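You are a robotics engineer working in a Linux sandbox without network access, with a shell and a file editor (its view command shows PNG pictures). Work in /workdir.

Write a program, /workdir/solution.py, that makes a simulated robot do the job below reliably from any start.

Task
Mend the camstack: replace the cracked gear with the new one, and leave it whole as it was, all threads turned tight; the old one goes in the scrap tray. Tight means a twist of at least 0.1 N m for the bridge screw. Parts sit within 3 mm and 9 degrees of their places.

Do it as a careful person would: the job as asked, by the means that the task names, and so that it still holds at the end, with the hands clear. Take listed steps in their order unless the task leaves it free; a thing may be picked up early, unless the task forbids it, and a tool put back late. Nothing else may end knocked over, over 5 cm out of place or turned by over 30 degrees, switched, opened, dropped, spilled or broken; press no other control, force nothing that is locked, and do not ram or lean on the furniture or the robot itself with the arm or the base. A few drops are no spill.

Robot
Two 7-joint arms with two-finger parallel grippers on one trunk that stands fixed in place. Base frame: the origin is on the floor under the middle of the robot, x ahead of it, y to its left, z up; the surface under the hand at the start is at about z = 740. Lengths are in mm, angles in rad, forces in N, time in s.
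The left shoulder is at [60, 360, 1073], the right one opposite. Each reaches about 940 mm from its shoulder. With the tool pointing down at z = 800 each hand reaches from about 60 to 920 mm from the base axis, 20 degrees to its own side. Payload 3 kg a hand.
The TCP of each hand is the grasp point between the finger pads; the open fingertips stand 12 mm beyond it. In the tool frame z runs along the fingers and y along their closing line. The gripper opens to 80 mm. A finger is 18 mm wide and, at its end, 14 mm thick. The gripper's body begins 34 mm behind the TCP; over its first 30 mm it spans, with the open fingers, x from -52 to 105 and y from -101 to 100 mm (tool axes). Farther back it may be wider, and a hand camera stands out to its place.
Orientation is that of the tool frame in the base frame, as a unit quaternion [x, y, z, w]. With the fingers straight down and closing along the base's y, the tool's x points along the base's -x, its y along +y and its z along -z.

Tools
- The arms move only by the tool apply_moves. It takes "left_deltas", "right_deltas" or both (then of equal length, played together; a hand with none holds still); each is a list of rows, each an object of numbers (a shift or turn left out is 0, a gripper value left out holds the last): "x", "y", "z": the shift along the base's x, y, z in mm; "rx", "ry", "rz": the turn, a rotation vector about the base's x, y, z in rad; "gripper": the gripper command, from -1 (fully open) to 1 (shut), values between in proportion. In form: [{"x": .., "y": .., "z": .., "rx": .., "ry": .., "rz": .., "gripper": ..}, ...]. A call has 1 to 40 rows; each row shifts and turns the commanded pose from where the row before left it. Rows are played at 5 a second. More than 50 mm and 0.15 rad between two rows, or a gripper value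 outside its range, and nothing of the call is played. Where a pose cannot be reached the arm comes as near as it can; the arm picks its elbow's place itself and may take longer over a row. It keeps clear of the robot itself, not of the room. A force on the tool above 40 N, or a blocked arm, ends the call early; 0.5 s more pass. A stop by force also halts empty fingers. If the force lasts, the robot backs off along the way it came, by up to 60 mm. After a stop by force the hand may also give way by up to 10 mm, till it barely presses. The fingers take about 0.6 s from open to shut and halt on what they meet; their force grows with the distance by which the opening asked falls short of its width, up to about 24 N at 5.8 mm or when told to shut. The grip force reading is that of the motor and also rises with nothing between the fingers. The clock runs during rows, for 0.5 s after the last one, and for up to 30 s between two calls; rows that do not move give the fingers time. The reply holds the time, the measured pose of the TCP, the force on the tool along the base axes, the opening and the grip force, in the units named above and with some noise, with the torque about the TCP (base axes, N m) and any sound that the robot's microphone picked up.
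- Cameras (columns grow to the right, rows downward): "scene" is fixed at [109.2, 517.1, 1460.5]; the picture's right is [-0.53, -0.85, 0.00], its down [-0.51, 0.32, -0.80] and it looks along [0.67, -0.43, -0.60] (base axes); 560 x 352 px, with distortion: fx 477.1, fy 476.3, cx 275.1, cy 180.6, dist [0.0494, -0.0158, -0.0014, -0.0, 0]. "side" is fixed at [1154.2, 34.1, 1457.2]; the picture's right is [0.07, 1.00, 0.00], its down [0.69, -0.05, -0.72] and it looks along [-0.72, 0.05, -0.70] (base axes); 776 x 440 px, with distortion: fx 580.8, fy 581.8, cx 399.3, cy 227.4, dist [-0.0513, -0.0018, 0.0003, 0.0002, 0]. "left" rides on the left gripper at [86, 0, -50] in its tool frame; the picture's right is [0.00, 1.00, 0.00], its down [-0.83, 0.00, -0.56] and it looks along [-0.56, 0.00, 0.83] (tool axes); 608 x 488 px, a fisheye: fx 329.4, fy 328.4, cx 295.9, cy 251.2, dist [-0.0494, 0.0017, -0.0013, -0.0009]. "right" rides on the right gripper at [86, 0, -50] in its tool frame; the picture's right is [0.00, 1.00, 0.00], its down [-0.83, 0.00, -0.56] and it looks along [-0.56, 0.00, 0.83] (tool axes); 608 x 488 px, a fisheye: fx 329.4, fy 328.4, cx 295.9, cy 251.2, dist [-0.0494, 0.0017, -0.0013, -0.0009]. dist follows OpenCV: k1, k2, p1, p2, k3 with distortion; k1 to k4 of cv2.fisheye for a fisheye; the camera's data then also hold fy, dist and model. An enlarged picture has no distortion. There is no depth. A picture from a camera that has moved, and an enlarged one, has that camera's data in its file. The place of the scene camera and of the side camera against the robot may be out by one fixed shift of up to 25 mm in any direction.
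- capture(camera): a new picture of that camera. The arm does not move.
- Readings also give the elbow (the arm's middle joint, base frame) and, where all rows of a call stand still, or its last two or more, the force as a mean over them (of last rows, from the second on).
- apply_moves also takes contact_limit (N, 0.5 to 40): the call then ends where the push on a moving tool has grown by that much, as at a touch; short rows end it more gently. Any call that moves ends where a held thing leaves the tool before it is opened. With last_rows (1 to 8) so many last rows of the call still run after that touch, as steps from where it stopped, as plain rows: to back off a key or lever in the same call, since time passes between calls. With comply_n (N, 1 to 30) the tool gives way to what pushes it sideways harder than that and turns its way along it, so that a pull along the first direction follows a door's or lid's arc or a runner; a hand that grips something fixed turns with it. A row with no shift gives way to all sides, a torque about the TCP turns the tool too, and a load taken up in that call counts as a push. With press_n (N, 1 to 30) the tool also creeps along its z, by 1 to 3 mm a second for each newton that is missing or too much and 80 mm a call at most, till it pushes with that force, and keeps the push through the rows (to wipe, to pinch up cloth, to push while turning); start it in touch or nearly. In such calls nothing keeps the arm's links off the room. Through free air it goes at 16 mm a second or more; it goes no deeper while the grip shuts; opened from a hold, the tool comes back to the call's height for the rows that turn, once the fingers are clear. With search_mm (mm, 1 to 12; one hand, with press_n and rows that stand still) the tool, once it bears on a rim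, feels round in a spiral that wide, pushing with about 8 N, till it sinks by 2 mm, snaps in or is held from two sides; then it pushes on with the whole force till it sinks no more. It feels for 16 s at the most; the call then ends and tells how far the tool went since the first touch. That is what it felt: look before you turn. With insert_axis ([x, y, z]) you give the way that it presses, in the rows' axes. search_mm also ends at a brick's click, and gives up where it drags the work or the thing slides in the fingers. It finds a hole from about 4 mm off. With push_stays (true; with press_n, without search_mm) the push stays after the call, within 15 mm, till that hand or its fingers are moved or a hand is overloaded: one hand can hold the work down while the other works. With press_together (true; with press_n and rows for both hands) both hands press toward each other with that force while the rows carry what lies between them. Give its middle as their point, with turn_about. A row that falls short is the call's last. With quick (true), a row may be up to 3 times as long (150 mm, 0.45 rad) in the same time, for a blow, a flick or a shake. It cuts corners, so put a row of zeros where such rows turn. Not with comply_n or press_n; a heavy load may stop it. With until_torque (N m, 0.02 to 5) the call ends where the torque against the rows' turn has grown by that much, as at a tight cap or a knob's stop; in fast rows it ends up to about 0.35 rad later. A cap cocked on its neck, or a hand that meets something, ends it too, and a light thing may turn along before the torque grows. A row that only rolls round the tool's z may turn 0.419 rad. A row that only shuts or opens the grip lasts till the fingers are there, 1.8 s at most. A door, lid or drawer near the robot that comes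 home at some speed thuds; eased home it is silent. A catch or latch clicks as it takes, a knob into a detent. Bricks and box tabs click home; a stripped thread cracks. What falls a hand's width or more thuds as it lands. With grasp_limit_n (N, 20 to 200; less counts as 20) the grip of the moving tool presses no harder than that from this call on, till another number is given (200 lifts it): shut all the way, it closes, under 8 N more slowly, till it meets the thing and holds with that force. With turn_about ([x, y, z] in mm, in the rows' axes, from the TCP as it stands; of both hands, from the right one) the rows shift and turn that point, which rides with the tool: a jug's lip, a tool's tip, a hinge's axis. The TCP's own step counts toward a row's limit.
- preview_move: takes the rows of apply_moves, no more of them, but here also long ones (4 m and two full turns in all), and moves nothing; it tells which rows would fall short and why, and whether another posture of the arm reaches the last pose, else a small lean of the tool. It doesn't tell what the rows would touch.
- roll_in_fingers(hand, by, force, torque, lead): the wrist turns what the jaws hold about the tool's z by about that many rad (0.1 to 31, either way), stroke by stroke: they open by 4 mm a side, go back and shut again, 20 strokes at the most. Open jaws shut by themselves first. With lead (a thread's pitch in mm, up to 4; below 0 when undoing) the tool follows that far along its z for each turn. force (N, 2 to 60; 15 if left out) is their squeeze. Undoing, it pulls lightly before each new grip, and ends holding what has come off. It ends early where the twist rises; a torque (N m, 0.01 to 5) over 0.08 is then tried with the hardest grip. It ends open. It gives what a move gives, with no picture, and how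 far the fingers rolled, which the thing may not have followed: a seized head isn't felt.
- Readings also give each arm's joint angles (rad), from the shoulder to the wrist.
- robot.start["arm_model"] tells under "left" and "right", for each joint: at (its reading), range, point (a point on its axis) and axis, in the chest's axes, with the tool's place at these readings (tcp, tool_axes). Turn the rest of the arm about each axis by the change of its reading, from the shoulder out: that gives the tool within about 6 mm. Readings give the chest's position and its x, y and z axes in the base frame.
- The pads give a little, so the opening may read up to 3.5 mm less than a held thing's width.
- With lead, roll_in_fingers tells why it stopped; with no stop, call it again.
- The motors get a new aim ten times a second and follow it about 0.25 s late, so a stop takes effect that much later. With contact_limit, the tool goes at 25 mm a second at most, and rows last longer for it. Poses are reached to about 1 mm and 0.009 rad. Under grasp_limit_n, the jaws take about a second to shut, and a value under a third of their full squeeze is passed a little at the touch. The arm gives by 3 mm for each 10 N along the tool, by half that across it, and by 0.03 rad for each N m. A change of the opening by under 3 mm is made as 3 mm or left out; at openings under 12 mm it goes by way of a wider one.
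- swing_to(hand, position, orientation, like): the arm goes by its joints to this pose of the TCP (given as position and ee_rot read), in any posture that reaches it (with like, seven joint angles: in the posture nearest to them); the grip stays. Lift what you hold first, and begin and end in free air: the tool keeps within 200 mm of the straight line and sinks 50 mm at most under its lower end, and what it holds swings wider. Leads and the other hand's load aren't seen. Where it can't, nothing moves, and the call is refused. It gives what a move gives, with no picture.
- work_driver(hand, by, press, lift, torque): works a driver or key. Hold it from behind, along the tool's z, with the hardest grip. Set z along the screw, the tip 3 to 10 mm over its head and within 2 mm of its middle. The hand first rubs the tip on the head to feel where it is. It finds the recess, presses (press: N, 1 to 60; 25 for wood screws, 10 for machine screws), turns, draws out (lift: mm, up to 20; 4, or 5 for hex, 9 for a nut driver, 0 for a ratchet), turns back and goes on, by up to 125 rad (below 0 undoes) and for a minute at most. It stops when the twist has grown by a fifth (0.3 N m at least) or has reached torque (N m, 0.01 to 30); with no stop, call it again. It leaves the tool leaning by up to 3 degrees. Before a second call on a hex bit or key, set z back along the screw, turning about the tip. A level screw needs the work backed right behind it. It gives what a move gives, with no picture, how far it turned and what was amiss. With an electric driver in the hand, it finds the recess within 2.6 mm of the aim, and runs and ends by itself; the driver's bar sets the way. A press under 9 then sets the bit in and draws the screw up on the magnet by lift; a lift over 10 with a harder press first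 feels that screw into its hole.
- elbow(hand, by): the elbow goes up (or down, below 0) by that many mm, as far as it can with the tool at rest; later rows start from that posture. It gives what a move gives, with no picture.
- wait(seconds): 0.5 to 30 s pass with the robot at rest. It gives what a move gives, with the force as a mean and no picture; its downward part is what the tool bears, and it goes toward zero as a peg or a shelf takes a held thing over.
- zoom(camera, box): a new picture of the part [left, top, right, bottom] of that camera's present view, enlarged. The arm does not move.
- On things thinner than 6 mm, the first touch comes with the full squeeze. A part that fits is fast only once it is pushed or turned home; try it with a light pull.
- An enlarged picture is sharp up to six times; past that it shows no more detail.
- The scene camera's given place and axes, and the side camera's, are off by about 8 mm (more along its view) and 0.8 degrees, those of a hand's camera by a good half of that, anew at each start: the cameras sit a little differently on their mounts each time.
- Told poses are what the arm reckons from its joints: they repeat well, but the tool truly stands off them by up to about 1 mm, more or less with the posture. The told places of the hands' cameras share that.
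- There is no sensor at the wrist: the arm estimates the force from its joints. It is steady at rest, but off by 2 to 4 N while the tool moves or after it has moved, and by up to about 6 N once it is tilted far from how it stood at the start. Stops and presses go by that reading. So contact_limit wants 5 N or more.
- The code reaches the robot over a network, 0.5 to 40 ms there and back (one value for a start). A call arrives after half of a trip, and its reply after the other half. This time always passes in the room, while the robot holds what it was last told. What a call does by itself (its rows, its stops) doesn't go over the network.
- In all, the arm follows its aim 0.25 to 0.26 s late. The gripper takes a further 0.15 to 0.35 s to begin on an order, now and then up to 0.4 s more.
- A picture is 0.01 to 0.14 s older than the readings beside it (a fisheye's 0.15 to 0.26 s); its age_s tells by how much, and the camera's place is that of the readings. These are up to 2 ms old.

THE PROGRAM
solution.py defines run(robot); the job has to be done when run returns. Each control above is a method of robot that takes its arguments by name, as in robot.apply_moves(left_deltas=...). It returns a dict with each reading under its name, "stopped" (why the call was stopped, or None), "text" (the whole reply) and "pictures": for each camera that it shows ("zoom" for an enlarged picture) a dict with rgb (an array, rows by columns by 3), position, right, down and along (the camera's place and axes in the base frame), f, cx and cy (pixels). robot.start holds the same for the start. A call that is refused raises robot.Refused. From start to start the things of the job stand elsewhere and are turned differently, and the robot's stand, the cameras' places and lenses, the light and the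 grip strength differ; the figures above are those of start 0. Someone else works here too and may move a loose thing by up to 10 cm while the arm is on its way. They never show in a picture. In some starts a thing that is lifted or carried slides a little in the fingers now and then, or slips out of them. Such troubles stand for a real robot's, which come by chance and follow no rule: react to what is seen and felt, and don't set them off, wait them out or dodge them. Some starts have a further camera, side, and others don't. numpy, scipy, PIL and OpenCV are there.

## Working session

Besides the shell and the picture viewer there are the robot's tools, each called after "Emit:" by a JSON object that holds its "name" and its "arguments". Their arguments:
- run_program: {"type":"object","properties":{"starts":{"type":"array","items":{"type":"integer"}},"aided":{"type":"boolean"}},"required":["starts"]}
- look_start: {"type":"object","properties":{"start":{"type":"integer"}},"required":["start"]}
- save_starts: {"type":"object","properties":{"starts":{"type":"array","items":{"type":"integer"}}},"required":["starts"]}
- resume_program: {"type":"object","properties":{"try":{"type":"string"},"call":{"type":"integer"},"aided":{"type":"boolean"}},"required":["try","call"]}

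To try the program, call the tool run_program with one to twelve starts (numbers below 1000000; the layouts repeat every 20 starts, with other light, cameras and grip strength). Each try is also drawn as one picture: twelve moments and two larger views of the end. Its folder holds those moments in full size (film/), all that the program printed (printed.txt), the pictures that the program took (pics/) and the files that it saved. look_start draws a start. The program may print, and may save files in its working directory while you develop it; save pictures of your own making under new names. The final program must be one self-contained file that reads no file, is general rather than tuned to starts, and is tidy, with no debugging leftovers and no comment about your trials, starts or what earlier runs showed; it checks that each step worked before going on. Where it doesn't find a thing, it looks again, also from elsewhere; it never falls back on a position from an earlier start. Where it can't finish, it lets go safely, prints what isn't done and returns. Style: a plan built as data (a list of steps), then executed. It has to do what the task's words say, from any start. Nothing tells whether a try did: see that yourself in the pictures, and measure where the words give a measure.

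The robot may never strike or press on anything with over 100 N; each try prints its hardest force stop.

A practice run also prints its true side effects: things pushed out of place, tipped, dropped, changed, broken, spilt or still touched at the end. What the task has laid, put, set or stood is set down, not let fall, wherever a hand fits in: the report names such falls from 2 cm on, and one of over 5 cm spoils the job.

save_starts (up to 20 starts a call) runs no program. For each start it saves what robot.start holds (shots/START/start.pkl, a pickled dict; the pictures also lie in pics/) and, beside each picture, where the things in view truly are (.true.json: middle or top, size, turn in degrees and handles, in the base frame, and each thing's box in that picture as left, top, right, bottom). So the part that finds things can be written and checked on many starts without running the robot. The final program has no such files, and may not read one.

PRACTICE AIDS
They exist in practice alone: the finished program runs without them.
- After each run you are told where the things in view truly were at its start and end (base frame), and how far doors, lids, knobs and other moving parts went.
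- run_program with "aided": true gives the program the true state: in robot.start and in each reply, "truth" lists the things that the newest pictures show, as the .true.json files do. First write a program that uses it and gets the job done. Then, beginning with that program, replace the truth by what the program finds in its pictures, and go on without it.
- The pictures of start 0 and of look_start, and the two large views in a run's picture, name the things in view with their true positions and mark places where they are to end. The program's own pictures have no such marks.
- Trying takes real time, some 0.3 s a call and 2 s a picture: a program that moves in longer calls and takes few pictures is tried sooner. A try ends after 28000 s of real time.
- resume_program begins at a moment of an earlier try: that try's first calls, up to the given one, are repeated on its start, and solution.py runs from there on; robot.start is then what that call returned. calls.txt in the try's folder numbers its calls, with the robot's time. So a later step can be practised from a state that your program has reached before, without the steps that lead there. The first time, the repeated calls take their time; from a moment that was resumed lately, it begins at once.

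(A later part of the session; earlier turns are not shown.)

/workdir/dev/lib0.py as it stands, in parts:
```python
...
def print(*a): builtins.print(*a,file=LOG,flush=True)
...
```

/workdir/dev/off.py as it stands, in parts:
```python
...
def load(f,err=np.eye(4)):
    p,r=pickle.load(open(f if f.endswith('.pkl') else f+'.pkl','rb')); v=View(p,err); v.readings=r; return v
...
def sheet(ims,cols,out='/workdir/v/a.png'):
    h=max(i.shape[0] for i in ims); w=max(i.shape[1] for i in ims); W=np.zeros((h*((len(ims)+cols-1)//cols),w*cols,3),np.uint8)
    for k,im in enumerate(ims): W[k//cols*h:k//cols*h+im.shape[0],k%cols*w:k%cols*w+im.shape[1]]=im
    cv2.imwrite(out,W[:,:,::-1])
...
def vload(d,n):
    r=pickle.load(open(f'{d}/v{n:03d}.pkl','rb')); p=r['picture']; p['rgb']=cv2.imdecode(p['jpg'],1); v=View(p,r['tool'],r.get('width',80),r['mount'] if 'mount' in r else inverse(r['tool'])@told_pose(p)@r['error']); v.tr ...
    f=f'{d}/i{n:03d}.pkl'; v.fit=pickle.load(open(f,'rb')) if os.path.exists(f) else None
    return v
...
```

```bash
cd /workdir; cat dev/tumble.py; cat dev/dbg.py; cat dev/off.py; cat dev/drop1.py; cat dev/res.py; cat dev/drops031.txt
```

```text
exec(open('/workdir/dev/off.py').read())
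import re,time
def cases():
    for l in open('/workdir/dev/drops031.txt'):
        m=re.match(r'(\d+) ([a-z ]+) (\d+) (\d+) \[(.*?)\] (\S+) (\S+) rel',l)
        if m and 'screw' not in m[2] and int(m[4])-int(m[3])==3: yield int(m[1]),SHAPES[m[2]],int(m[3]),np.array(m[5].split(','),float),float(m[6]),float(m[7])
def coarse(view,shape,guesses,reach,swing,cell,npts=130):
    scale=pixels_per_mm(view,guesses[0]); edges=edge_field(view,max(1.2,0.6*cell*scale))
    steps=np.arange(-ceil(reach/cell),ceil(reach/cell)+1)*cell
    shifts=grid(steps,steps,0)[...,:2].reshape(-1,2); shifts=shifts[norm(shifts)<=reach]; axes=view.camera[:3,:2].T
    count=ceil(swing*abs(shape.corners[:,:2]).max()/cell/1.3); out=[]
    for guess in guesses:
        best=(-1,guess); J=view.project(guess[:3,3]+axes)-view.project(guess[:3,3]); ps=(shifts@J).astype(np.float32)[:,None]
        for yaw in np.linspace(-swing,swing,2*count+1):
            place=guess@flat_pose((0,0,0),yaw); _,px,nr=outline(view,shape,place); k=max(1,len(px)//npts)
            sc=edge_score(edges,px[::k].astype(np.float32)+ps,nr[::k])
            if sc.max()>best[0]: best=(sc.max(),shifted(place,shifts[sc.argmax()]@axes))
        out.append(best)
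    return sorted(out,key=lambda b:-b[0])
FREE=(20,20,20,.3,.3,.3)
def examine(views,shape,rough,cell=1.4,K=4,verbose=False):
    guesses=[rough@t@pose(-shape.middle) for t in shape.tumbles]; res=[]
    for a,b in (views,views[::-1]):
        for sc,g in coarse(a,shape,guesses,20,min(1.5*shape.yaw_step,shape.period/2),cell)[:K]:
            g=g@step_pose(fit(lambda s:[(a,shape,g@step_pose(s))],FREE,7)); s1=support(a,shape,g)
            ray=unit(g[:3,3]-a.eye); g=search(b,shape,g,15,0,np.array([ray,0*ray]))
            g=g@step_pose(fit(lambda s:[(v,shape,g@step_pose(s)) for v in views],FREE,5))
            res.append((np.mean([support(v,shape,g) for v in views]),g,sc,s1))
    return res
if __name__=='__main__':
    part=int(sys.argv[1]); rng=np.random.default_rng(0)
    for i,(s,shape,n,c,yaw,tilt) in enumerate(cases()):
        off=rng.uniform(-9,9,2); dy=rng.uniform(-.12,.12)
        if i%2!=part or (tilt<3 and c[2]<749 and i%3): continue
        t=time.time(); views=[vload(f'/workdir/runs/031_start{s}',n+k) for k in (2,3)]
        rough=flat_pose((*(c[:2]+off),752),radians(yaw+90)+dy if shape is BRIDGE else 0)
        res=examine(views,shape,rough); q,g,sc,s1=max(res,key=lambda r:r[0])
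        e=carry(g,shape.middle)-c; tl=np.degrees(np.arccos(g[2,2])); 
        ok=norm(e)<3 and (abs(tl-tilt)<4 or shape is BRIDGE and abs(180-tl-tilt)<4)
        print('ok ' if ok else 'BAD',s,shape.name,n,'z',c[2],'tilt',tilt,'| %.2f tilt %.0f'%(q,tl),e.round(1),' '.join('%.2f/%.2f/%.2f'%(r[2],r[3],r[0]) for r in res),'%.0fs'%(time.time()-t),flush=True)


# ================================================================ DEV ONLY
import builtins,pickle,os,traceback
np.set_printoptions(precision=2,suppress=True,linewidth=220)
LOG=open('log.txt','w'); DBG=dict(n=0,T={},job=None,calls=0)
def log(*a): builtins.print(*a,file=LOG,flush=True)
TN={'left screw':'bridge screw','right screw':'bridge screw','held screw':'bridge screw','bit':'cross screwdriver','camstack':'bearing bridge','screwdriver':'cross screwdriver','bridge':'bearing bridge','blue cam':'blue wave cam','green cam':'green blind hem cam','yellow cam':'yellow scallop cam','red cam':'red zigzag cam'}
def pp(F): return '(%.1f %.1f %.1f y%.1f)'%(*F[:3,3],np.degrees(yaw_of(F)))
def tp(F):
    y,l=yaw_and_lean(F); return '(%.1f %.1f %.1f y%.1f l%.1f)'%(*F[:3,3],np.degrees(y),np.degrees(norm(l)))
def tr(name):
    t=[t for t in DBG['T'] if t['name']==TN.get(name,name)]
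    return ' '.join('T%s y%.0f t%s'%(x['centre'],x['yaw'],x['tilt']) for x in t)
_call=Hand.call
def call(s,control,**k):
    r=_call(s,control,**k); DBG['calls']+=1
    if 'truth' in r and control in('zoom','capture'): DBG['T']=r['truth']
    if control in('work_driver','roll_in_fingers','swing_to') or 'search_mm' in k:
        log('  #%d'%DBG['calls'],control,{a:b for a,b in k.items() if 'deltas' not in a},'t',r['time_s'],tp(s.tool),'w',s.width,'|',r['stopped'],'|',[l for l in r['text'].split('\n') if not l.startswith(('time_s','left_','right_','chest','left joints','right joints','stopped'))])
    return r
Hand.call=call
_move=Hand.move
def move(s,goal,**k):
    ok=_move(s,goal,**k); st=s.readings['stopped']; q=np.array(s.readings[s.name+'_joint angles']); R=np.array(s.robot.start['arm_model'][s.name]['range']) if 'arm_model' in s.robot.start else np.array([[-9,9]]*7); m=np.minimum(q-R[:,0],R[:,1]-q)
    if m[:6].min()<0.2: log('        joint',m.argmin()+1,'margin %.2f'%m.min(),q)
    log('      #%d'%DBG['calls'],s.name[0],'mv',tp(goal),'err',(s.tool-goal)[:3,3].round(1),'%.1f'%np.degrees(norm(turn_between(goal,s.tool))),'w',s.width,'F',s.readings[s.name+'_ft_force'],'q',q.round(1),('touch' if 'changed by as much' in st else 'STOP '+st[:110]) if st else '' if ok else 'SHORT '+' | '.join(l for l in s.readings['text'].split('\n') if not l.startswith(('time_s','left_','right_','chest')))[:300])
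    return ok
Hand.move=move
def wrapview(name):
    f=getattr(Hand,name)
    def g(s,*a):
        v=f(s,*a); DBG['n']+=1; DBG['v']=v
        p={k:x for k,x in v.picture.items() if k!='rgb'}; p['jpg']=cv2.imencode('.jpg',v.rgb,[1,96])[1]
        pickle.dump(dict(picture=p,mount=s.mount,tool=s.tool,width=s.width,truth=DBG['T'],hand=s.name),open('v%03d.pkl'%DBG['n'],'wb')); return v
    setattr(Hand,name,g)
wrapview('zoom'); wrapview('capture')
_support=support
def support(view,shape,place):
    q=_support(view,shape,place); DBG.setdefault('fits',[]).append((q,place)); return q
_inspect=Worker.inspect
def inspect(s,hand,shape,guesses,*a,**k):
    DBG['fits']=[]; p=_inspect(s,hand,shape,guesses,*a,**k); guess=guesses[0]
    i=max(range(len(DBG['fits'])),key=lambda i:(DBG['fits'][i][1] is p,DBG['fits'][i][0])); q,pl=DBG['fits'][i]; d=inverse(hand.tool)
    log('    v%03d'%DBG['n'],hand.name[0],'inspect',shape.name,'%.2f'%q,'OK' if p is not None else 'NO',*(['g%d/%d(%.2f)'%(i,len(DBG['fits']),DBG['fits'][0][0])] if len(DBG['fits'])>1 else []),pp(pl),'moved',(pl-guess)[:3,3].round(1),np.degrees(turn_between(guess,pl)).round(1),tr(shape.name),*(['in tool',(d@pl)[:3,3].round(1)] if hand.load is shape or hand.load and hand.load.tip_shape is shape else []))
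    pickle.dump(dict(shape=shape.name,guess=guess,place=pl,a=a,k=k),open('i%03d.pkl'%DBG['n'],'wb'))
    return p
Worker.inspect=inspect
_calibration=calibration
def calibration(views,guess):
    p,m=_calibration(views,guess); e=inverse(views[0].mount)@m
    log('    calibration',pp(p),e[:3,3],np.degrees(turn_between(np.eye(4),e)),[round(_support(replace(v,mount=m),CAMSTACK,p),2) for v in views],[round(_support(replace(v,mount=m),PADS,v.tool),2) for v in views],tr('camstack')); return p,m
_feel=Job.feel
def feel(s,*a):
    h=_feel(s,*a); log('    feel %.2f'%h); return h
Job.feel=feel
_pick=Worker.pick
def pick(s,hand,shape,grip):
    log('   pick',hand.name,shape.name,tp(s.places[shape]@grip.tool)); _pick(s,hand,shape,grip); log('   picked w',hand.width)
Worker.pick=pick
SHAPES={x.name:x for x in (*CAMS,NEW_GEAR,OLD_GEAR,CAMSTACK,BRIDGE,DRIVER,TRAY,BLOCK,LEAFLET,*SCREWS)}
def state(job):
    return dict(table=job.table,places={k.name:v for k,v in job.places.items()},strayed=[k.name for k in job.strayed],extra={k:v for k,v in vars(job).items() if k not in('left','right','hands','table','places','strayed')},
        hands=[dict(load=h.load and h.load.name,grip=h.grip and vars(h.grip),held=h.held,mount=h.mount,lens={k:v for k,v in h.lens.items() if k!='rgb'},size=h.lens['rgb'].shape) for h in job.hands])
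_attempt=attempt
def attempt(robot,job,text,action,*a):
    n=[p[0] for p in PLAN].index(text) if text in [p[0] for p in PLAN] else -1
    log('== step',n,text,'t',job.left.readings['time_s'],'call',DBG['calls']); DBG['job']=job
    pickle.dump(state(job),open('state%02d.pkl'%n,'wb'))
    def act(job,*a):
        try: action(job,*a)
        except Exception as e:
            log('!! FAILED',text,':',e,'t',job.left.readings['time_s'])
            if not isinstance(e,Failed): log(traceback.format_exc())
            raise
    return _attempt(robot,job,text,act,*a)
# offline helpers: load the program's sources and saved pictures
import glob,pickle,sys,os
for f in sorted(glob.glob('/workdir/src/*.py')): exec(compile(open(f).read(),f,'exec'),globals())
np.set_printoptions(precision=2,suppress=True,linewidth=200)
RUNS=sorted(glob.glob('/workdir/runs/021_*'))
def load(f,err=np.eye(4)):
    p,r=pickle.load(open(f if f.endswith('.pkl') else f+'.pkl','rb')); v=View(p,err); v.readings=r; return v
def truth(d): return pickle.load(open(d+'/truth.pkl','rb'))
def ortho(v,c,half,cell):
    g=np.arange(-half,half+1e-6,cell); P=np.stack(np.broadcast_arrays(c[0]+g[None,:],c[1]-g[:,None],c[2]),-1)
    return cv2.remap(v.rgb,v.project(P).astype(np.float32),None,cv2.INTER_LINEAR)
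def sheet(ims,cols,out='/workdir/v/a.png'):
    h=max(i.shape[0] for i in ims); w=max(i.shape[1] for i in ims); W=np.zeros((h*((len(ims)+cols-1)//cols),w*cols,3),np.uint8)
    for k,im in enumerate(ims): W[k//cols*h:k//cols*h+im.shape[0],k%cols*w:k%cols*w+im.shape[1]]=im
    cv2.imwrite(out,W[:,:,::-1])
def overlay(v,shape,place,size=None,col=(255,255,0),im=None):
    im=(255*(v.rgb/255.)**0.75).astype(np.uint8) if im is None else im; _,px,_=outline(v,shape,place)
    for p in px: cv2.circle(im,(int(p[0]*16),int(p[1]*16)),16,col,-1,cv2.LINE_AA,4)
    return cv2.resize(im,(size,size*im.shape[0]//im.shape[1]),interpolation=cv2.INTER_AREA) if size else im
def mat_of(v): return np.median(sample(logarithm(v.rgb),v.project(grid(np.arange(500,800,6),np.arange(-300,300,6),740))).reshape(-1,3),0)
NAMES={'camstack':'bearing bridge','screwdriver':'cross screwdriver'}
def true_pose(T,shape):
    t=T[NAMES.get(shape.name,shape.name)]; y=radians(t['yaw']+(90 if shape.name in('camstack','leaflet') else 0))
    F=flat_pose([*t['centre'][:2],740],y)@shape.lying
    return F@pose((-96.5,0,0)) if shape.name=='leaflet' else F
def err(F,G,shape): return np.r_[(F-G)[:3,3],np.degrees(wrap(yaw_of(F)-yaw_of(G),shape.period))]
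CAM=(5,5,5,.012,.012,.012)
def calib(views,shape,guess):
    # each view on its own first, then the camera's shift from these, then everything
    P=[refine([v],shape,search(v,shape,guess,22,0.08))[0] for v in views]
    A=np.vstack([np.c_[np.eye(2),-v.camera[:2,:3]] for v in views]); b=np.concatenate([p[:2,3]-guess[:2,3] for p in P])
    x=np.linalg.lstsq(np.vstack([A,np.c_[np.zeros((3,2)),0.1*np.eye(3)]]),np.r_[b,0,0,0],rcond=None)[0]
    g=flat_pose(guess[:3,3]+[x[0],x[1],0],np.mean([yaw_of(p) for p in P])); e=pose(x[2:])
    for reach in (10,3):
        g,ch=refine([v.moved(e) for v in views],shape,g,FLAT,CAM,reach); e=e@ch
    return g,e
SHAPES={x.name:x for x in (*CAMS,NEW_GEAR,OLD_GEAR,CAMSTACK,BRIDGE,DRIVER,BIT,PADS,HELD_SCREW,*SCREWS,TRAY,BLOCK,LEAFLET)}
def vload(d,n):
    r=pickle.load(open(f'{d}/v{n:03d}.pkl','rb')); p=r['picture']; p['rgb']=cv2.imdecode(p['jpg'],1); v=View(p,r['tool'],r.get('width',80),r['mount'] if 'mount' in r else inverse(r['tool'])@told_pose(p)@r['error']); v.truth=r['truth']; v.hand=r['hand']
    f=f'{d}/i{n:03d}.pkl'; v.fit=pickle.load(open(f,'rb')) if os.path.exists(f) else None
    return v
def vshow(d,n,size=400,plain=False):
    v=vload(d,n); im=(255*(v.rgb/255.)**0.75).astype(np.uint8)
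    if v.fit and not plain: im=overlay(v,SHAPES[v.fit['shape']],v.fit['place'],im=im)
    im=cv2.resize(im,(size,size*im.shape[0]//im.shape[1]),interpolation=cv2.INTER_AREA); cv2.putText(im,f"{d.split('start')[-1]}:{n}",(3,14),0,0.5,(0,255,255),1); return im

# ---- DEV: drop parts on purpose and photograph how they land
def truth_of(shape):
    t=[t for t in DBG['T'] if t['name']==TN.get(shape.name,shape.name)]
    return t
def drop_on_way(job,hand,point,azimuth):
    """carry the load through point at travel height and open there"""
    d=np.r_[heading(azimuth),0]
    z=job.table+CARRY-(hand.hull@hand.tool[2,:3]).min()
    p=np.r_[point,z]; lead=90 if job.rng.random()<0.7 else 45
    start=tool_pose(p-lead*d,hand.easy_yaw(p)+job.rng.uniform(-.6,.3))
    job.travel(hand,start)
    rows=[dict(x=45*d[0],y=45*d[1]) for _ in range(lead//45+1)]+[{},{}]
    rows[max(0,lead//45-1)]['gripper']=1-(hand.width+10)/40
    hand.play(rows); shape,hand.load=hand.load,None
    hand.call('wait',seconds=1.5)
    return shape
def photograph(job,shape):
    hand=job.left
    job.travel(hand,tool_pose(LOOKOUTS[0][1],0),80); hand.capture(); first=DBG['n']
    t=truth_of(shape)
    if shape in SCREWS: t=[x for x in t if x['centre'][2]<750 or x['centre'][2]>752 or x['tilt']>10]
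    if not t: log('DROP',shape.name,'unseen',first); return None
    t=t[0]; c=np.array(t['centre']); hand.zoom(c[None],70 if shape is not BRIDGE else 90)
    for turn in (-0.9,0.9):
        goal=hand.aimed(np.r_[c[:2],job.table+135],turn=turn)
        if hand.reaches(goal) and job.clearance(carry(goal,hand.hull))>5:
            job.travel(hand,goal); hand.zoom(c[None],50 if shape is not BRIDGE else 80)
    log('DROP',shape.name,first,DBG['n'],t['centre'],t['yaw'],t['tilt'],'rel',(c-job.places[CAMSTACK][:3,3]).round())
    return t
def run(robot):
    job=Job(robot); rng=job.rng=np.random.default_rng(int(robot.start['pictures']['left']['rgb'].sum())%1000003)
    for step in PLAN[:16]:
        if not attempt(robot,job,*step): return
    if rng.random()<0.5: attempt(robot,job,*PLAN[16])
    centre=job.places[CAMSTACK][:2,3]
    parts=[p for p in (*CAMS,NEW_GEAR,OLD_GEAR,BRIDGE) if job.is_loose(p)]
    for turn in range(2):
        for shape in [parts[i] for i in rng.permutation(len(parts))]:
            try:
                choice=job.best_grip(shape,[job.left],ANY_GRIPS[shape])
                if not choice: continue
                job.pick(job.left,shape,choice[1])
                az=rng.uniform(radians(110),radians(230)); u=rng.random()
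                others=[job.places[p][:2,3] for p in (*parts,TRAY) if p in job.places and job.is_loose(p) and job.places[p][1,3]>-120]
                point=centre+heading(az)*rng.uniform(15,100) if u<0.6 or not others else others[rng.integers(len(others))]+rng.uniform(-45,45,2)
                drop_on_way(job,job.left,point,az+(pi if rng.random()<.5 else 0))
                t=photograph(job,shape)
                if t and t['tilt']<3 and t['centre'][2]<749: job.places[shape]=flat_pose((*t['centre'][:2],job.table),radians(t['yaw']+90))
                else:
                    parts.remove(shape)
                    if t: job.places[shape]=flat_pose((*t['centre'][:2],t['centre'][2]-5))
            except Failed as e:
                log('!! test',e)
                if shape in parts and job.left.load is not shape: parts.remove(shape)
                job.strayed.clear()
                if job.left.load: job.left.open_to(80); job.left.load=None
    try:
        screw=SCREWS[1]; job.pick(job.left,screw,SCREW_GRIP); job.go(job.left,shifted(job.left.tool,UP*25),step=6)
        a,b=job.places[BLOCK][:2,3],centre; u=rng.uniform(.2,1)
        drop_on_way(job,job.left,a+(b-a)*u,-pi/2 if rng.random()<.5 else pi/2); photograph(job,screw)
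    except Failed as e: log('!! test',e)
    job.clear_hands()
# res.py RUN_DIR STEP [body.py] : prints dev code that restores the state before STEP and runs body(robot, job) or the rest of the plan
import sys,base64,zlib
d,n=sys.argv[1],int(sys.argv[2])
call=[l.split()[-1] for l in open(f'/workdir/runs/{d}/log.txt') if l.startswith(f'== step {n} ')][0]
print('resume',d,'call',call,file=sys.stderr)
print('import base64,zlib\nST=pickle.loads(zlib.decompress(base64.b64decode(%r)))'%base64.b64encode(zlib.compress(open(f'/workdir/runs/{d}/state{n:02d}.pkl','rb').read())))
print(f'''FIRST={n}; DBG['calls']={call}
def restore(robot):
    r=dict(robot.start)
    if 'left_position' not in r: r=robot.wait(seconds=0.5); DBG['calls']+=1
    class R:
        def __getattr__(s,k): return getattr(robot,k)
    rb=R(); rb.start={{**r,'pictures':{{n:{{**h['lens'],'rgb':np.zeros(h['size'],np.uint8)}} for n,h in zip(('left','right'),ST['hands'])}}}}
    job=Job(rb); job.table=ST['table']; job.places.update({{SHAPES[k]:v for k,v in ST['places'].items()}}); job.strayed={{SHAPES[k] for k in ST['strayed']}}
    vars(job).update(ST['extra'])
    for hand,h in zip(job.hands,ST['hands']):
        hand.mount,hand.held=h['mount'],h['held']; hand.load=h['load'] and SHAPES[h['load']]
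        if h['grip']:
            same=[g for gs in (*FITTING_GRIPS.values(),*ANY_GRIPS.values(),[WORKING_GRIP,SCREW_GRIP]) for g in gs if np.allclose(g.tool,h['grip']['tool']) and g.width==h['grip']['width']]
            hand.grip=same[0] if same else Grip(**h['grip'])
    return job
def body(robot,job):
    for step in PLAN[FIRST:]:
        if not attempt(robot,job,*step): break
def run(robot): body(robot,restore(robot))
''')
if len(sys.argv)>3: print(open(sys.argv[3]).read())
0 yellow cam 59 62 [596.0, 135.0, 746.0] -101.0 180 rel [-84.  35.   6.]
0 blue cam 64 67 [535.0, 151.0, 746.0] -82.0 0 rel [-145.   51.    6.]
0 red cam 69 72 [568.0, 114.0, 748.0] 58.0 13 rel [-112.   14.    8.]
0 green cam 74 77 [597.0, 208.0, 746.0] 87.0 180 rel [-83. 108.   6.]
0 cracked gear 79 82 [467.0, 155.0, 747.0] -58.0 0 rel [-213.   55.    7.]
0 bridge 84 87 [501.0, 116.0, 751.0] -112.0 174 rel [-179.   16.   11.]
0 cracked gear 89 92 [564.0, 128.0, 758.0] -150.0 0 rel [-116.   28.   18.]
0 right screw 94 97 [659.0, 295.0, 744.0] -63.0 77 rel [-21. 195.   4.]
1 yellow cam unseen 57
1 blue cam unseen 60
1 bridge unseen 62
1 green cam unseen 64
11 bridge 64 67 [665.0, 378.0, 751.0] -31.0 10 rel [-15. 278.  11.]
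11 yellow cam 69 72 [601.0, 96.0, 746.0] -57.0 0 rel [-79.  -4.   6.]
11 cracked gear 74 77 [616.0, 315.0, 747.0] -48.0 0 rel [-64. 215.   7.]
11 blue cam 80 83 [545.0, 142.0, 746.0] 17.0 0 rel [-135.   42.    6.]
11 blue cam 85 88 [611.0, 45.0, 748.0] 40.0 9 rel [-69. -55.   8.]
11 cracked gear 90 93 [556.0, -75.0, 751.0] -120.0 0 rel [-124. -175.   11.]
12 red cam 58 61 [544.0, 106.0, 745.0] -92.0 180 rel [-186.   57.    5.]
12 cracked gear 63 66 [482.0, 205.0, 747.0] -77.0 0 rel [-248.  156.    7.]
12 new gear 68 71 [607.0, 120.0, 747.0] -74.0 0 rel [-123.   71.    7.]
12 blue cam 73 76 [667.0, 32.0, 750.0] -62.0 18 rel [-63. -17.  10.]
12 yellow cam 78 81 [566.0, 75.0, 762.0] 177.0 90 rel [-164.   26.   22.]
12 cracked gear 83 86 [483.0, 46.0, 747.0] 51.0 0 rel [-247.   -3.    7.]
12 new gear unseen 88
12 green cam unseen 90
12 right screw unseen 92
13 new gear 59 62 [651.0, 65.0, 747.0] -4.0 0 rel [-79.  15.   7.]
13 bridge 64 67 [576.0, 61.0, 744.0] -73.0 0 rel [-154.   11.    4.]
13 yellow cam 69 72 [529.0, -49.0, 746.0] -86.0 0 rel [-201.  -99.    6.]
13 blue cam 74 77 [499.0, 49.0, 746.0] -99.0 0 rel [-231.   -1.    6.]
13 cracked gear 79 80 [898.0, -114.0, 766.0] 173.0 90 rel [ 168. -164.   26.]
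13 green cam 82 85 [549.0, 3.0, 746.0] -76.0 0 rel [-181.  -47.    6.]
13 red cam 87 90 [675.0, 37.0, 753.0] -104.0 26 rel [-55. -13.  13.]
13 yellow cam 92 95 [466.0, 158.0, 746.0] 167.0 180 rel [-264.  108.    6.]
13 bridge 98 101 [539.0, -23.0, 754.0] -112.0 171 rel [-191.  -73.   14.]
13 right screw unseen 105
15 cracked gear 60 63 [636.0, 105.0, 747.0] -57.0 0 rel [-93.   7.   7.]
15 blue cam 65 68 [688.0, 280.0, 746.0] -43.0 0 rel [-41. 182.   6.]
15 yellow cam 70 73 [700.0, 130.0, 766.0] -167.0 0 rel [-29.  32.  26.]
15 red cam 75 78 [559.0, 190.0, 753.0] 157.0 180 rel [-170.   92.   13.]
15 new gear 80 83 [630.0, 200.0, 747.0] 81.0 0 rel [-99. 102.   7.]
15 green cam 85 88 [610.0, 79.0, 760.0] -83.0 60 rel [-119.  -19.   20.]
15 bridge 90 93 [656.0, 38.0, 750.0] -49.0 138 rel [-73. -60.  10.]
15 blue cam 95 98 [588.0, 223.0, 750.0] -75.0 17 rel [-141.  125.   10.]
15 new gear 100 103 [659.0, 71.0, 763.0] 164.0 135 rel [-70. -27.  23.]
15 right screw 105 108 [681.0, 273.0, 748.0] 28.0 180 rel [-48. 175.   8.]
17 green cam 57 60 [461.0, 61.0, 746.0] 174.0 0 rel [-219.  -39.    6.]
17 blue cam 62 65 [568.0, 260.0, 745.0] 14.0 180 rel [-112.  160.    5.]
17 cracked gear unseen 67
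17 red cam unseen 69
17 yellow cam unseen 71
17 bridge 73 76 [545.0, 93.0, 756.0] -135.0 175 rel [-135.   -7.   16.]
17 new gear 78 81 [458.0, 65.0, 755.0] 75.0 19 rel [-222.  -35.   15.]
17 right screw 83 86 [679.0, 350.0, 744.0] 108.0 77 rel [ -1. 250.   4.]
2 bridge 59 62 [687.0, 163.0, 744.0] -136.0 0 rel [-43. 113.   4.]
2 cracked gear unseen 65
2 yellow cam unseen 67
2 red cam 69 72 [585.0, -11.0, 745.0] 48.0 180 rel [-145.  -61.    5.]
2 green cam 74 77 [675.0, 127.0, 754.0] -93.0 0 rel [-55.  77.  14.]
2 bridge 79 82 [626.0, -48.0, 744.0] -77.0 0 rel [-104.  -98.    4.]
2 right screw 84 87 [721.0, 265.0, 744.0] -102.0 77 rel [ -9. 215.   4.]
3 bridge 66 69 [570.0, 111.0, 744.0] -87.0 0 rel [-110.   61.    4.]
3 green cam 71 74 [600.0, 61.0, 748.0] -75.0 9 rel [-80.  11.   8.]
3 yellow cam 76 79 [602.0, 103.0, 750.0] -83.0 170 rel [-78.  53.  10.]
3 blue cam 81 84 [545.0, -25.0, 745.0] 126.0 180 rel [-135.  -75.    5.]
3 red cam 86 89 [494.0, 117.0, 746.0] -74.0 0 rel [-186.   67.    6.]
3 bridge 91 94 [613.0, 49.0, 750.0] -99.0 10 rel [-67.  -1.  10.]
3 red cam 96 99 [593.0, -21.0, 752.0] -32.0 165 rel [-87. -71.  12.]
3 right screw 101 104 [633.0, 68.0, 752.0] 26.0 76 rel [-47.  18.  12.]
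4 bridge 60 63 [554.0, 165.0, 744.0] -108.0 0 rel [-126.   65.    4.]
4 blue cam 65 68 [682.0, 357.0, 745.0] 178.0 180 rel [  2. 257.   5.]
4 red cam 70 73 [506.0, 114.0, 750.0] 147.0 169 rel [-174.   14.   10.]
4 yellow cam 75 78 [597.0, 200.0, 750.0] -123.0 169 rel [-83. 100.  10.]
4 cracked gear 80 83 [415.0, 99.0, 747.0] -86.0 180 rel [-265.   -1.    7.]
4 bridge 86 91 [680.0, 100.0, 827.0] -89.0 0 rel [ 0. -0. 87.]
4 right screw unseen 93
6 cracked gear 63 66 [595.0, 269.0, 747.0] -70.0 0 rel [-85. 269.   7.]
6 yellow cam 68 71 [596.0, 11.0, 746.0] 4.0 180 rel [-84.  11.   6.]
6 green cam 73 76 [390.0, 57.0, 746.0] -108.0 0 rel [-290.   57.    6.]
6 red cam 78 81 [499.0, 86.0, 746.0] 171.0 0 rel [-181.   86.    6.]
6 bridge 84 87 [569.0, -17.0, 744.0] -64.0 180 rel [-111.  -17.    4.]
6 green cam 91 94 [609.0, 51.0, 749.0] -94.0 13 rel [-71.  51.   9.]
6 cracked gear 96 99 [624.0, -56.0, 757.0] 166.0 25 rel [-56. -56.  17.]
6 right screw 101 104 [665.0, 204.0, 744.0] 155.0 77 rel [-15. 204.   4.]
9 green cam 59 62 [631.0, 196.0, 746.0] -45.0 0 rel [-99. 145.   6.]
9 yellow cam 64 67 [730.0, 50.0, 784.0] -89.0 0 rel [ 0. -1. 44.]
9 bridge 69 72 [663.0, 62.0, 744.0] -88.0 0 rel [-67.  11.   4.]
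9 red cam 74 77 [672.0, 230.0, 757.0] -156.0 0 rel [-58. 179.  17.]
9 right screw 80 83 [694.0, 344.0, 744.0] 96.0 77 rel [-36. 293.   4.]
```

```bash
cd /workdir; grep -h 'STOP' runs/030_start*/log.txt | sed 's/.*STOP/STOP/' | cut -c1-60 | sort | uniq -c; grep -h -A2 'STOP.*left the' runs/030_start*/log.txt | cut -c1-260 | head -40; python3 - <<'E'
import pickle,glob
print([round(pickle.load(open(f,'rb'))['table'],1) for f in sorted(glob.glob('/workdir/runs/031_start*/state06.pkl'))])
E
cat dev/kin.py
```

```text
      1 STOP stopped in row 10 (right hand): the held thing left the
      1 STOP stopped in row 2 (right hand): the held thing left the 
      2 STOP stopped in row 4 (right hand): the held thing left the 
      2 STOP stopped in row 5 (left hand): the held thing left the t
      1 STOP stopped in row 5 (right hand): the held thing left the 
      1 STOP stopped in row 7 (left hand): the held thing left the t
      1 STOP stopped in row 8 (right hand): the force on the tool pa
      #499 r mv (822.2 -122.6 796.4 y103.4 l7.2) err [-0.2  0.5  0.4] 0.5 w 0.0 F [0.0, -1.5, -0.4] q [ 0.3  1.1  0.1  1.  -0.2  0.9 -1.4] STOP stopped in row 5 (right hand): the held thing left the tool; the commanded pose is now the measured one
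!! FAILED put the screwdriver back : the screwdriver has left the fingers t 1406.0
      #500 r mv (822.0 -122.1 869.3 y103.0 l7.1) err [-0.1  0.  -0.1] 0.1 w 0.0 F [-0.6, -1.0, 0.1] q [ 0.3  1.   0.1  1.  -0.2  1.  -1.4] 
--
      #512 r mv (800.4 -79.4 870.9 y98.8 l3.8) err [ 0.   0.2 -0.4] 0.2 w 0.0 F [-0.3, -1.4, -0.2] q [ 0.3  1.1  0.2  0.8 -0.2  1.2 -1.3] STOP stopped in row 4 (right hand): the held thing left the tool; the commanded pose is now the measured one
!! FAILED put the screwdriver back : the screwdriver has left the fingers t 1427.8
      #513 r mv (730.4 -79.2 870.5 y98.8 l3.8) err [0.4 0.1 0.7] 0.2 w 0.0 F [0.5, -1.5, 0.1] q [ 0.3  0.8  0.2  1.4 -0.2  1.  -1.2] 
--
      #32 r mv (560.0 -20.0 950.0 y-70.0 l90.0) err [ 166.8 -141.3   -9.1] 147.8 w 0.0 F [0.4, -1.0, -0.5] q [ 0.2  0.6  0.   1.5  0.4  1.1 -1.2] STOP stopped in row 10 (right hand): the held thing left the tool; the commanded pose is now the measured one
!! FAILED loosen the left screw : the screwdriver has left the fingers t 45.9
      #33 r mv (586.8 -161.3 940.9 y70.5 l20.6) err [-0.3  0.   0.3] 0.1 w 0.0 F [1.0, -0.1, 1.0] q [ 0.2  0.2  0.1  2.1  0.5  0.9 -1.3] 
--
      #405 l mv (680.4 102.9 861.2 y-67.5 l0.0) err [ 0.3  0.  -0.6] 0.4 w 0.0 F [0.4, -0.8, -0.3] q [ 0.1  0.7  0.3  1.7 -0.3  0.8 -0.6] STOP stopped in row 2 (right hand): the held thing left the tool; the commanded pose is now the measured one
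!! FAILED run in the left screw : the left hand did not get to its aim (stopped in row 2 (right hand): the held thing left the tool; the commanded pose is now the measured one) t 909.9
      #406 l mv (680.4 102.9 861.2 y-67.5 l0.0) err [-0.1  0.1 -0.6] 0.2 w 0.0 F [0.2, -0.7, -0.1] q [ 0.1  0.7  0.3  1.7 -0.3  0.8 -0.6] 
--
      #349 l mv (780.0 98.8 869.7 y-90.1 l0.3) err [-43.6  38.5   0.1] 12.7 w 0.0 F [-1.1, -0.5, -0.8] q [ 0.1  0.8  0.3  1.5 -0.2  0.9 -0.9] STOP stopped in row 5 (left hand): the held thing left the tool; the commanded pose is now the measured one
!! FAILED put on the bridge : the bridge has left the fingers t 827.1
      #350 l mv (780.0 99.1 938.2 y-64.9 l0.0) err [ 0.8  1.3 -0.9] 0.3 w 80.0 F [-1.0, -0.1, -0.3] q [ 0.2  0.9  0.2  1.1 -0.2  1.2 -0.7] 
--
      #565 r mv (795.5 -101.9 874.6 y23.6 l0.3) err [-153.9   73.7    0.3] 39.9 w 0.0 F [-2.1, 0.3, -0.9] q [ 0.6  0.6 -0.1  1.7  0.1  0.8 -0.6] STOP stopped in row 4 (right hand): the held thing left the tool; the commanded pose is now the measured one
!! FAILED put the cracked gear in the scrap tray : the cracked gear has left the fingers t 1466.4
      #566 r mv (480.0 -400.0 1060.0 y39.6 l0.0) err [-0.3 -0.4  0.3] 0.2 w 0.0 F [-1.7, 0.6, -2.0] q [ 0.3 -0.4 -0.4  2.5 -0.2  1.  -0.6] 
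--
      #220 l mv (719.9 320.5 869.2 y-67.4 l0.4) err [ 0.3 -6.6 -0. ] 0.9 w 0.0 F [1.3, -1.2, -0.3] q [-0.2  0.6  0.2  1.8 -0.2  0.8 -1. ] STOP stopped in row 5 (left hand): the held thing left the tool; the commanded pose is now the measured one
!! FAILED take off the yellow cam : the yellow cam has left the fingers t 626.1
      #221 l mv (590.0 230.0 1090.0 y0.0 l0.0) err [-0.5 -0.3  0.2] 0.3 w 80.1 F [0.2, 0.5, 0.1] q [ 0.  -0.   0.2  2.   0.   1.1  0.2] 
--
      #265 l mv (730.2 99.5 874.3 y-119.7 l0.3) err [ 0.   0.8 -0.5] 0.4 w 40.8 F [-0.4, -1.2, -0.7] q [ 0.1  0.8  0.4  1.5 -0.3  1.  -1.6] STOP stopped in row 7 (left hand): the held thing left the tool; the commanded pose is now the measured one
!! FAILED put on the new gear : the left hand did not get to its aim (stopped in row 7 (left hand): the held thing left the tool; the commanded pose is now the measured one) t 702.2
      #266 l mv (730.2 99.5 859.3 y-119.7 l0.3) err [-0.2 -0.1  0.1] 0.4 w 0.0 F [0.3, 0.7, -0.4] q [ 0.1  0.8  0.4  1.5 -0.3  0.9 -1.5] 
[np.float64(740.0), np.float64(739.9), np.float64(739.6), np.float64(739.6), np.float64(740.3), np.float64(739.5), np.float64(739.8), np.float64(740.1), np.float64(740.1), np.float64(740.1), np.float64(739.8), np.float64(740.4)]
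exec(open('/workdir/dev/off.py').read())
S0=pickle.load(open('/workdir/shots/0/start.pkl','rb')); AM=S0['arm_model']
for m in (AM['left'],AM['right']): m['joints']=[dict(at=a,range=r,point=p,axis=x) for a,r,p,x in zip(m['at'],m['range'],m['point'],m['axis'])]
def fk(name,q):
    m=AM[name]; J=m['joints']; T=np.eye(4); 
    for j,a in zip(J,q):
        T=T@pose(j['point'])@pose(turn=np.array(j['axis'])*(a-j['at']))@pose(-np.array(j['point']))
    F=np.eye(4); F[:3,:3]=np.array(m['tool_axes']).T; F[:3,3]=m['tcp']
    return pose(S0['chest position'])@T@F
def rng(name): return np.array([j['range'] for j in AM[name]['joints']])
def ik(name,T,q0,w=1e-3):
    R=rng(name)
    def f(q): F=fk(name,q); return np.r_[(F-T)[:3,3]/100,turn_between(T,F),w*(q-q0)]
    r=least_squares(f,np.clip(q0,R[:,0]+1e-3,R[:,1]-1e-3),bounds=R.T); return r.x,norm(r.fun[:6])
def margin(name,q): R=rng(name); return np.minimum(q-R[:,0],R[:,1]-q)
if __name__=='__main__' and len(sys.argv)==1:
    print(AM['right']['tool_axes'])
    for n in('left','right'): print(n,rng(n).tolist(),S0[n+'_joint angles'],fk(n,S0[n+'_joint angles'])[:3,3])
    print([ (j['axis'],j['point']) for j in AM['right']['joints']])
    rs=np.random.default_rng(0); R=rng('right'); sol=[]
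    for _ in range(60):
        q,e=ik('right',HANDOVER,rs.uniform(*R.T))
        if e<2e-3: sol.append(q)
    for q in sorted(sol,key=lambda q:(q[0]))[::2]: print(q,margin('right',q).min().round(2))
```

```bash
cd /workdir; cat > /tmp/a.py <<'E'
exec(open('/workdir/dev/off.py').read())
ims=[]
for s,n in ((15,72),(15,73),(15,102),(15,103),(15,62),(15,63)):
    v=vload(f'/workdir/runs/031_start{s}',n); ims.append(cv2.resize((255*(v.rgb/255.)**0.75).astype(np.uint8),(480,480)))
sheet(ims,3)
E
python3 /tmp/a.py
```

```text
(no output)
```

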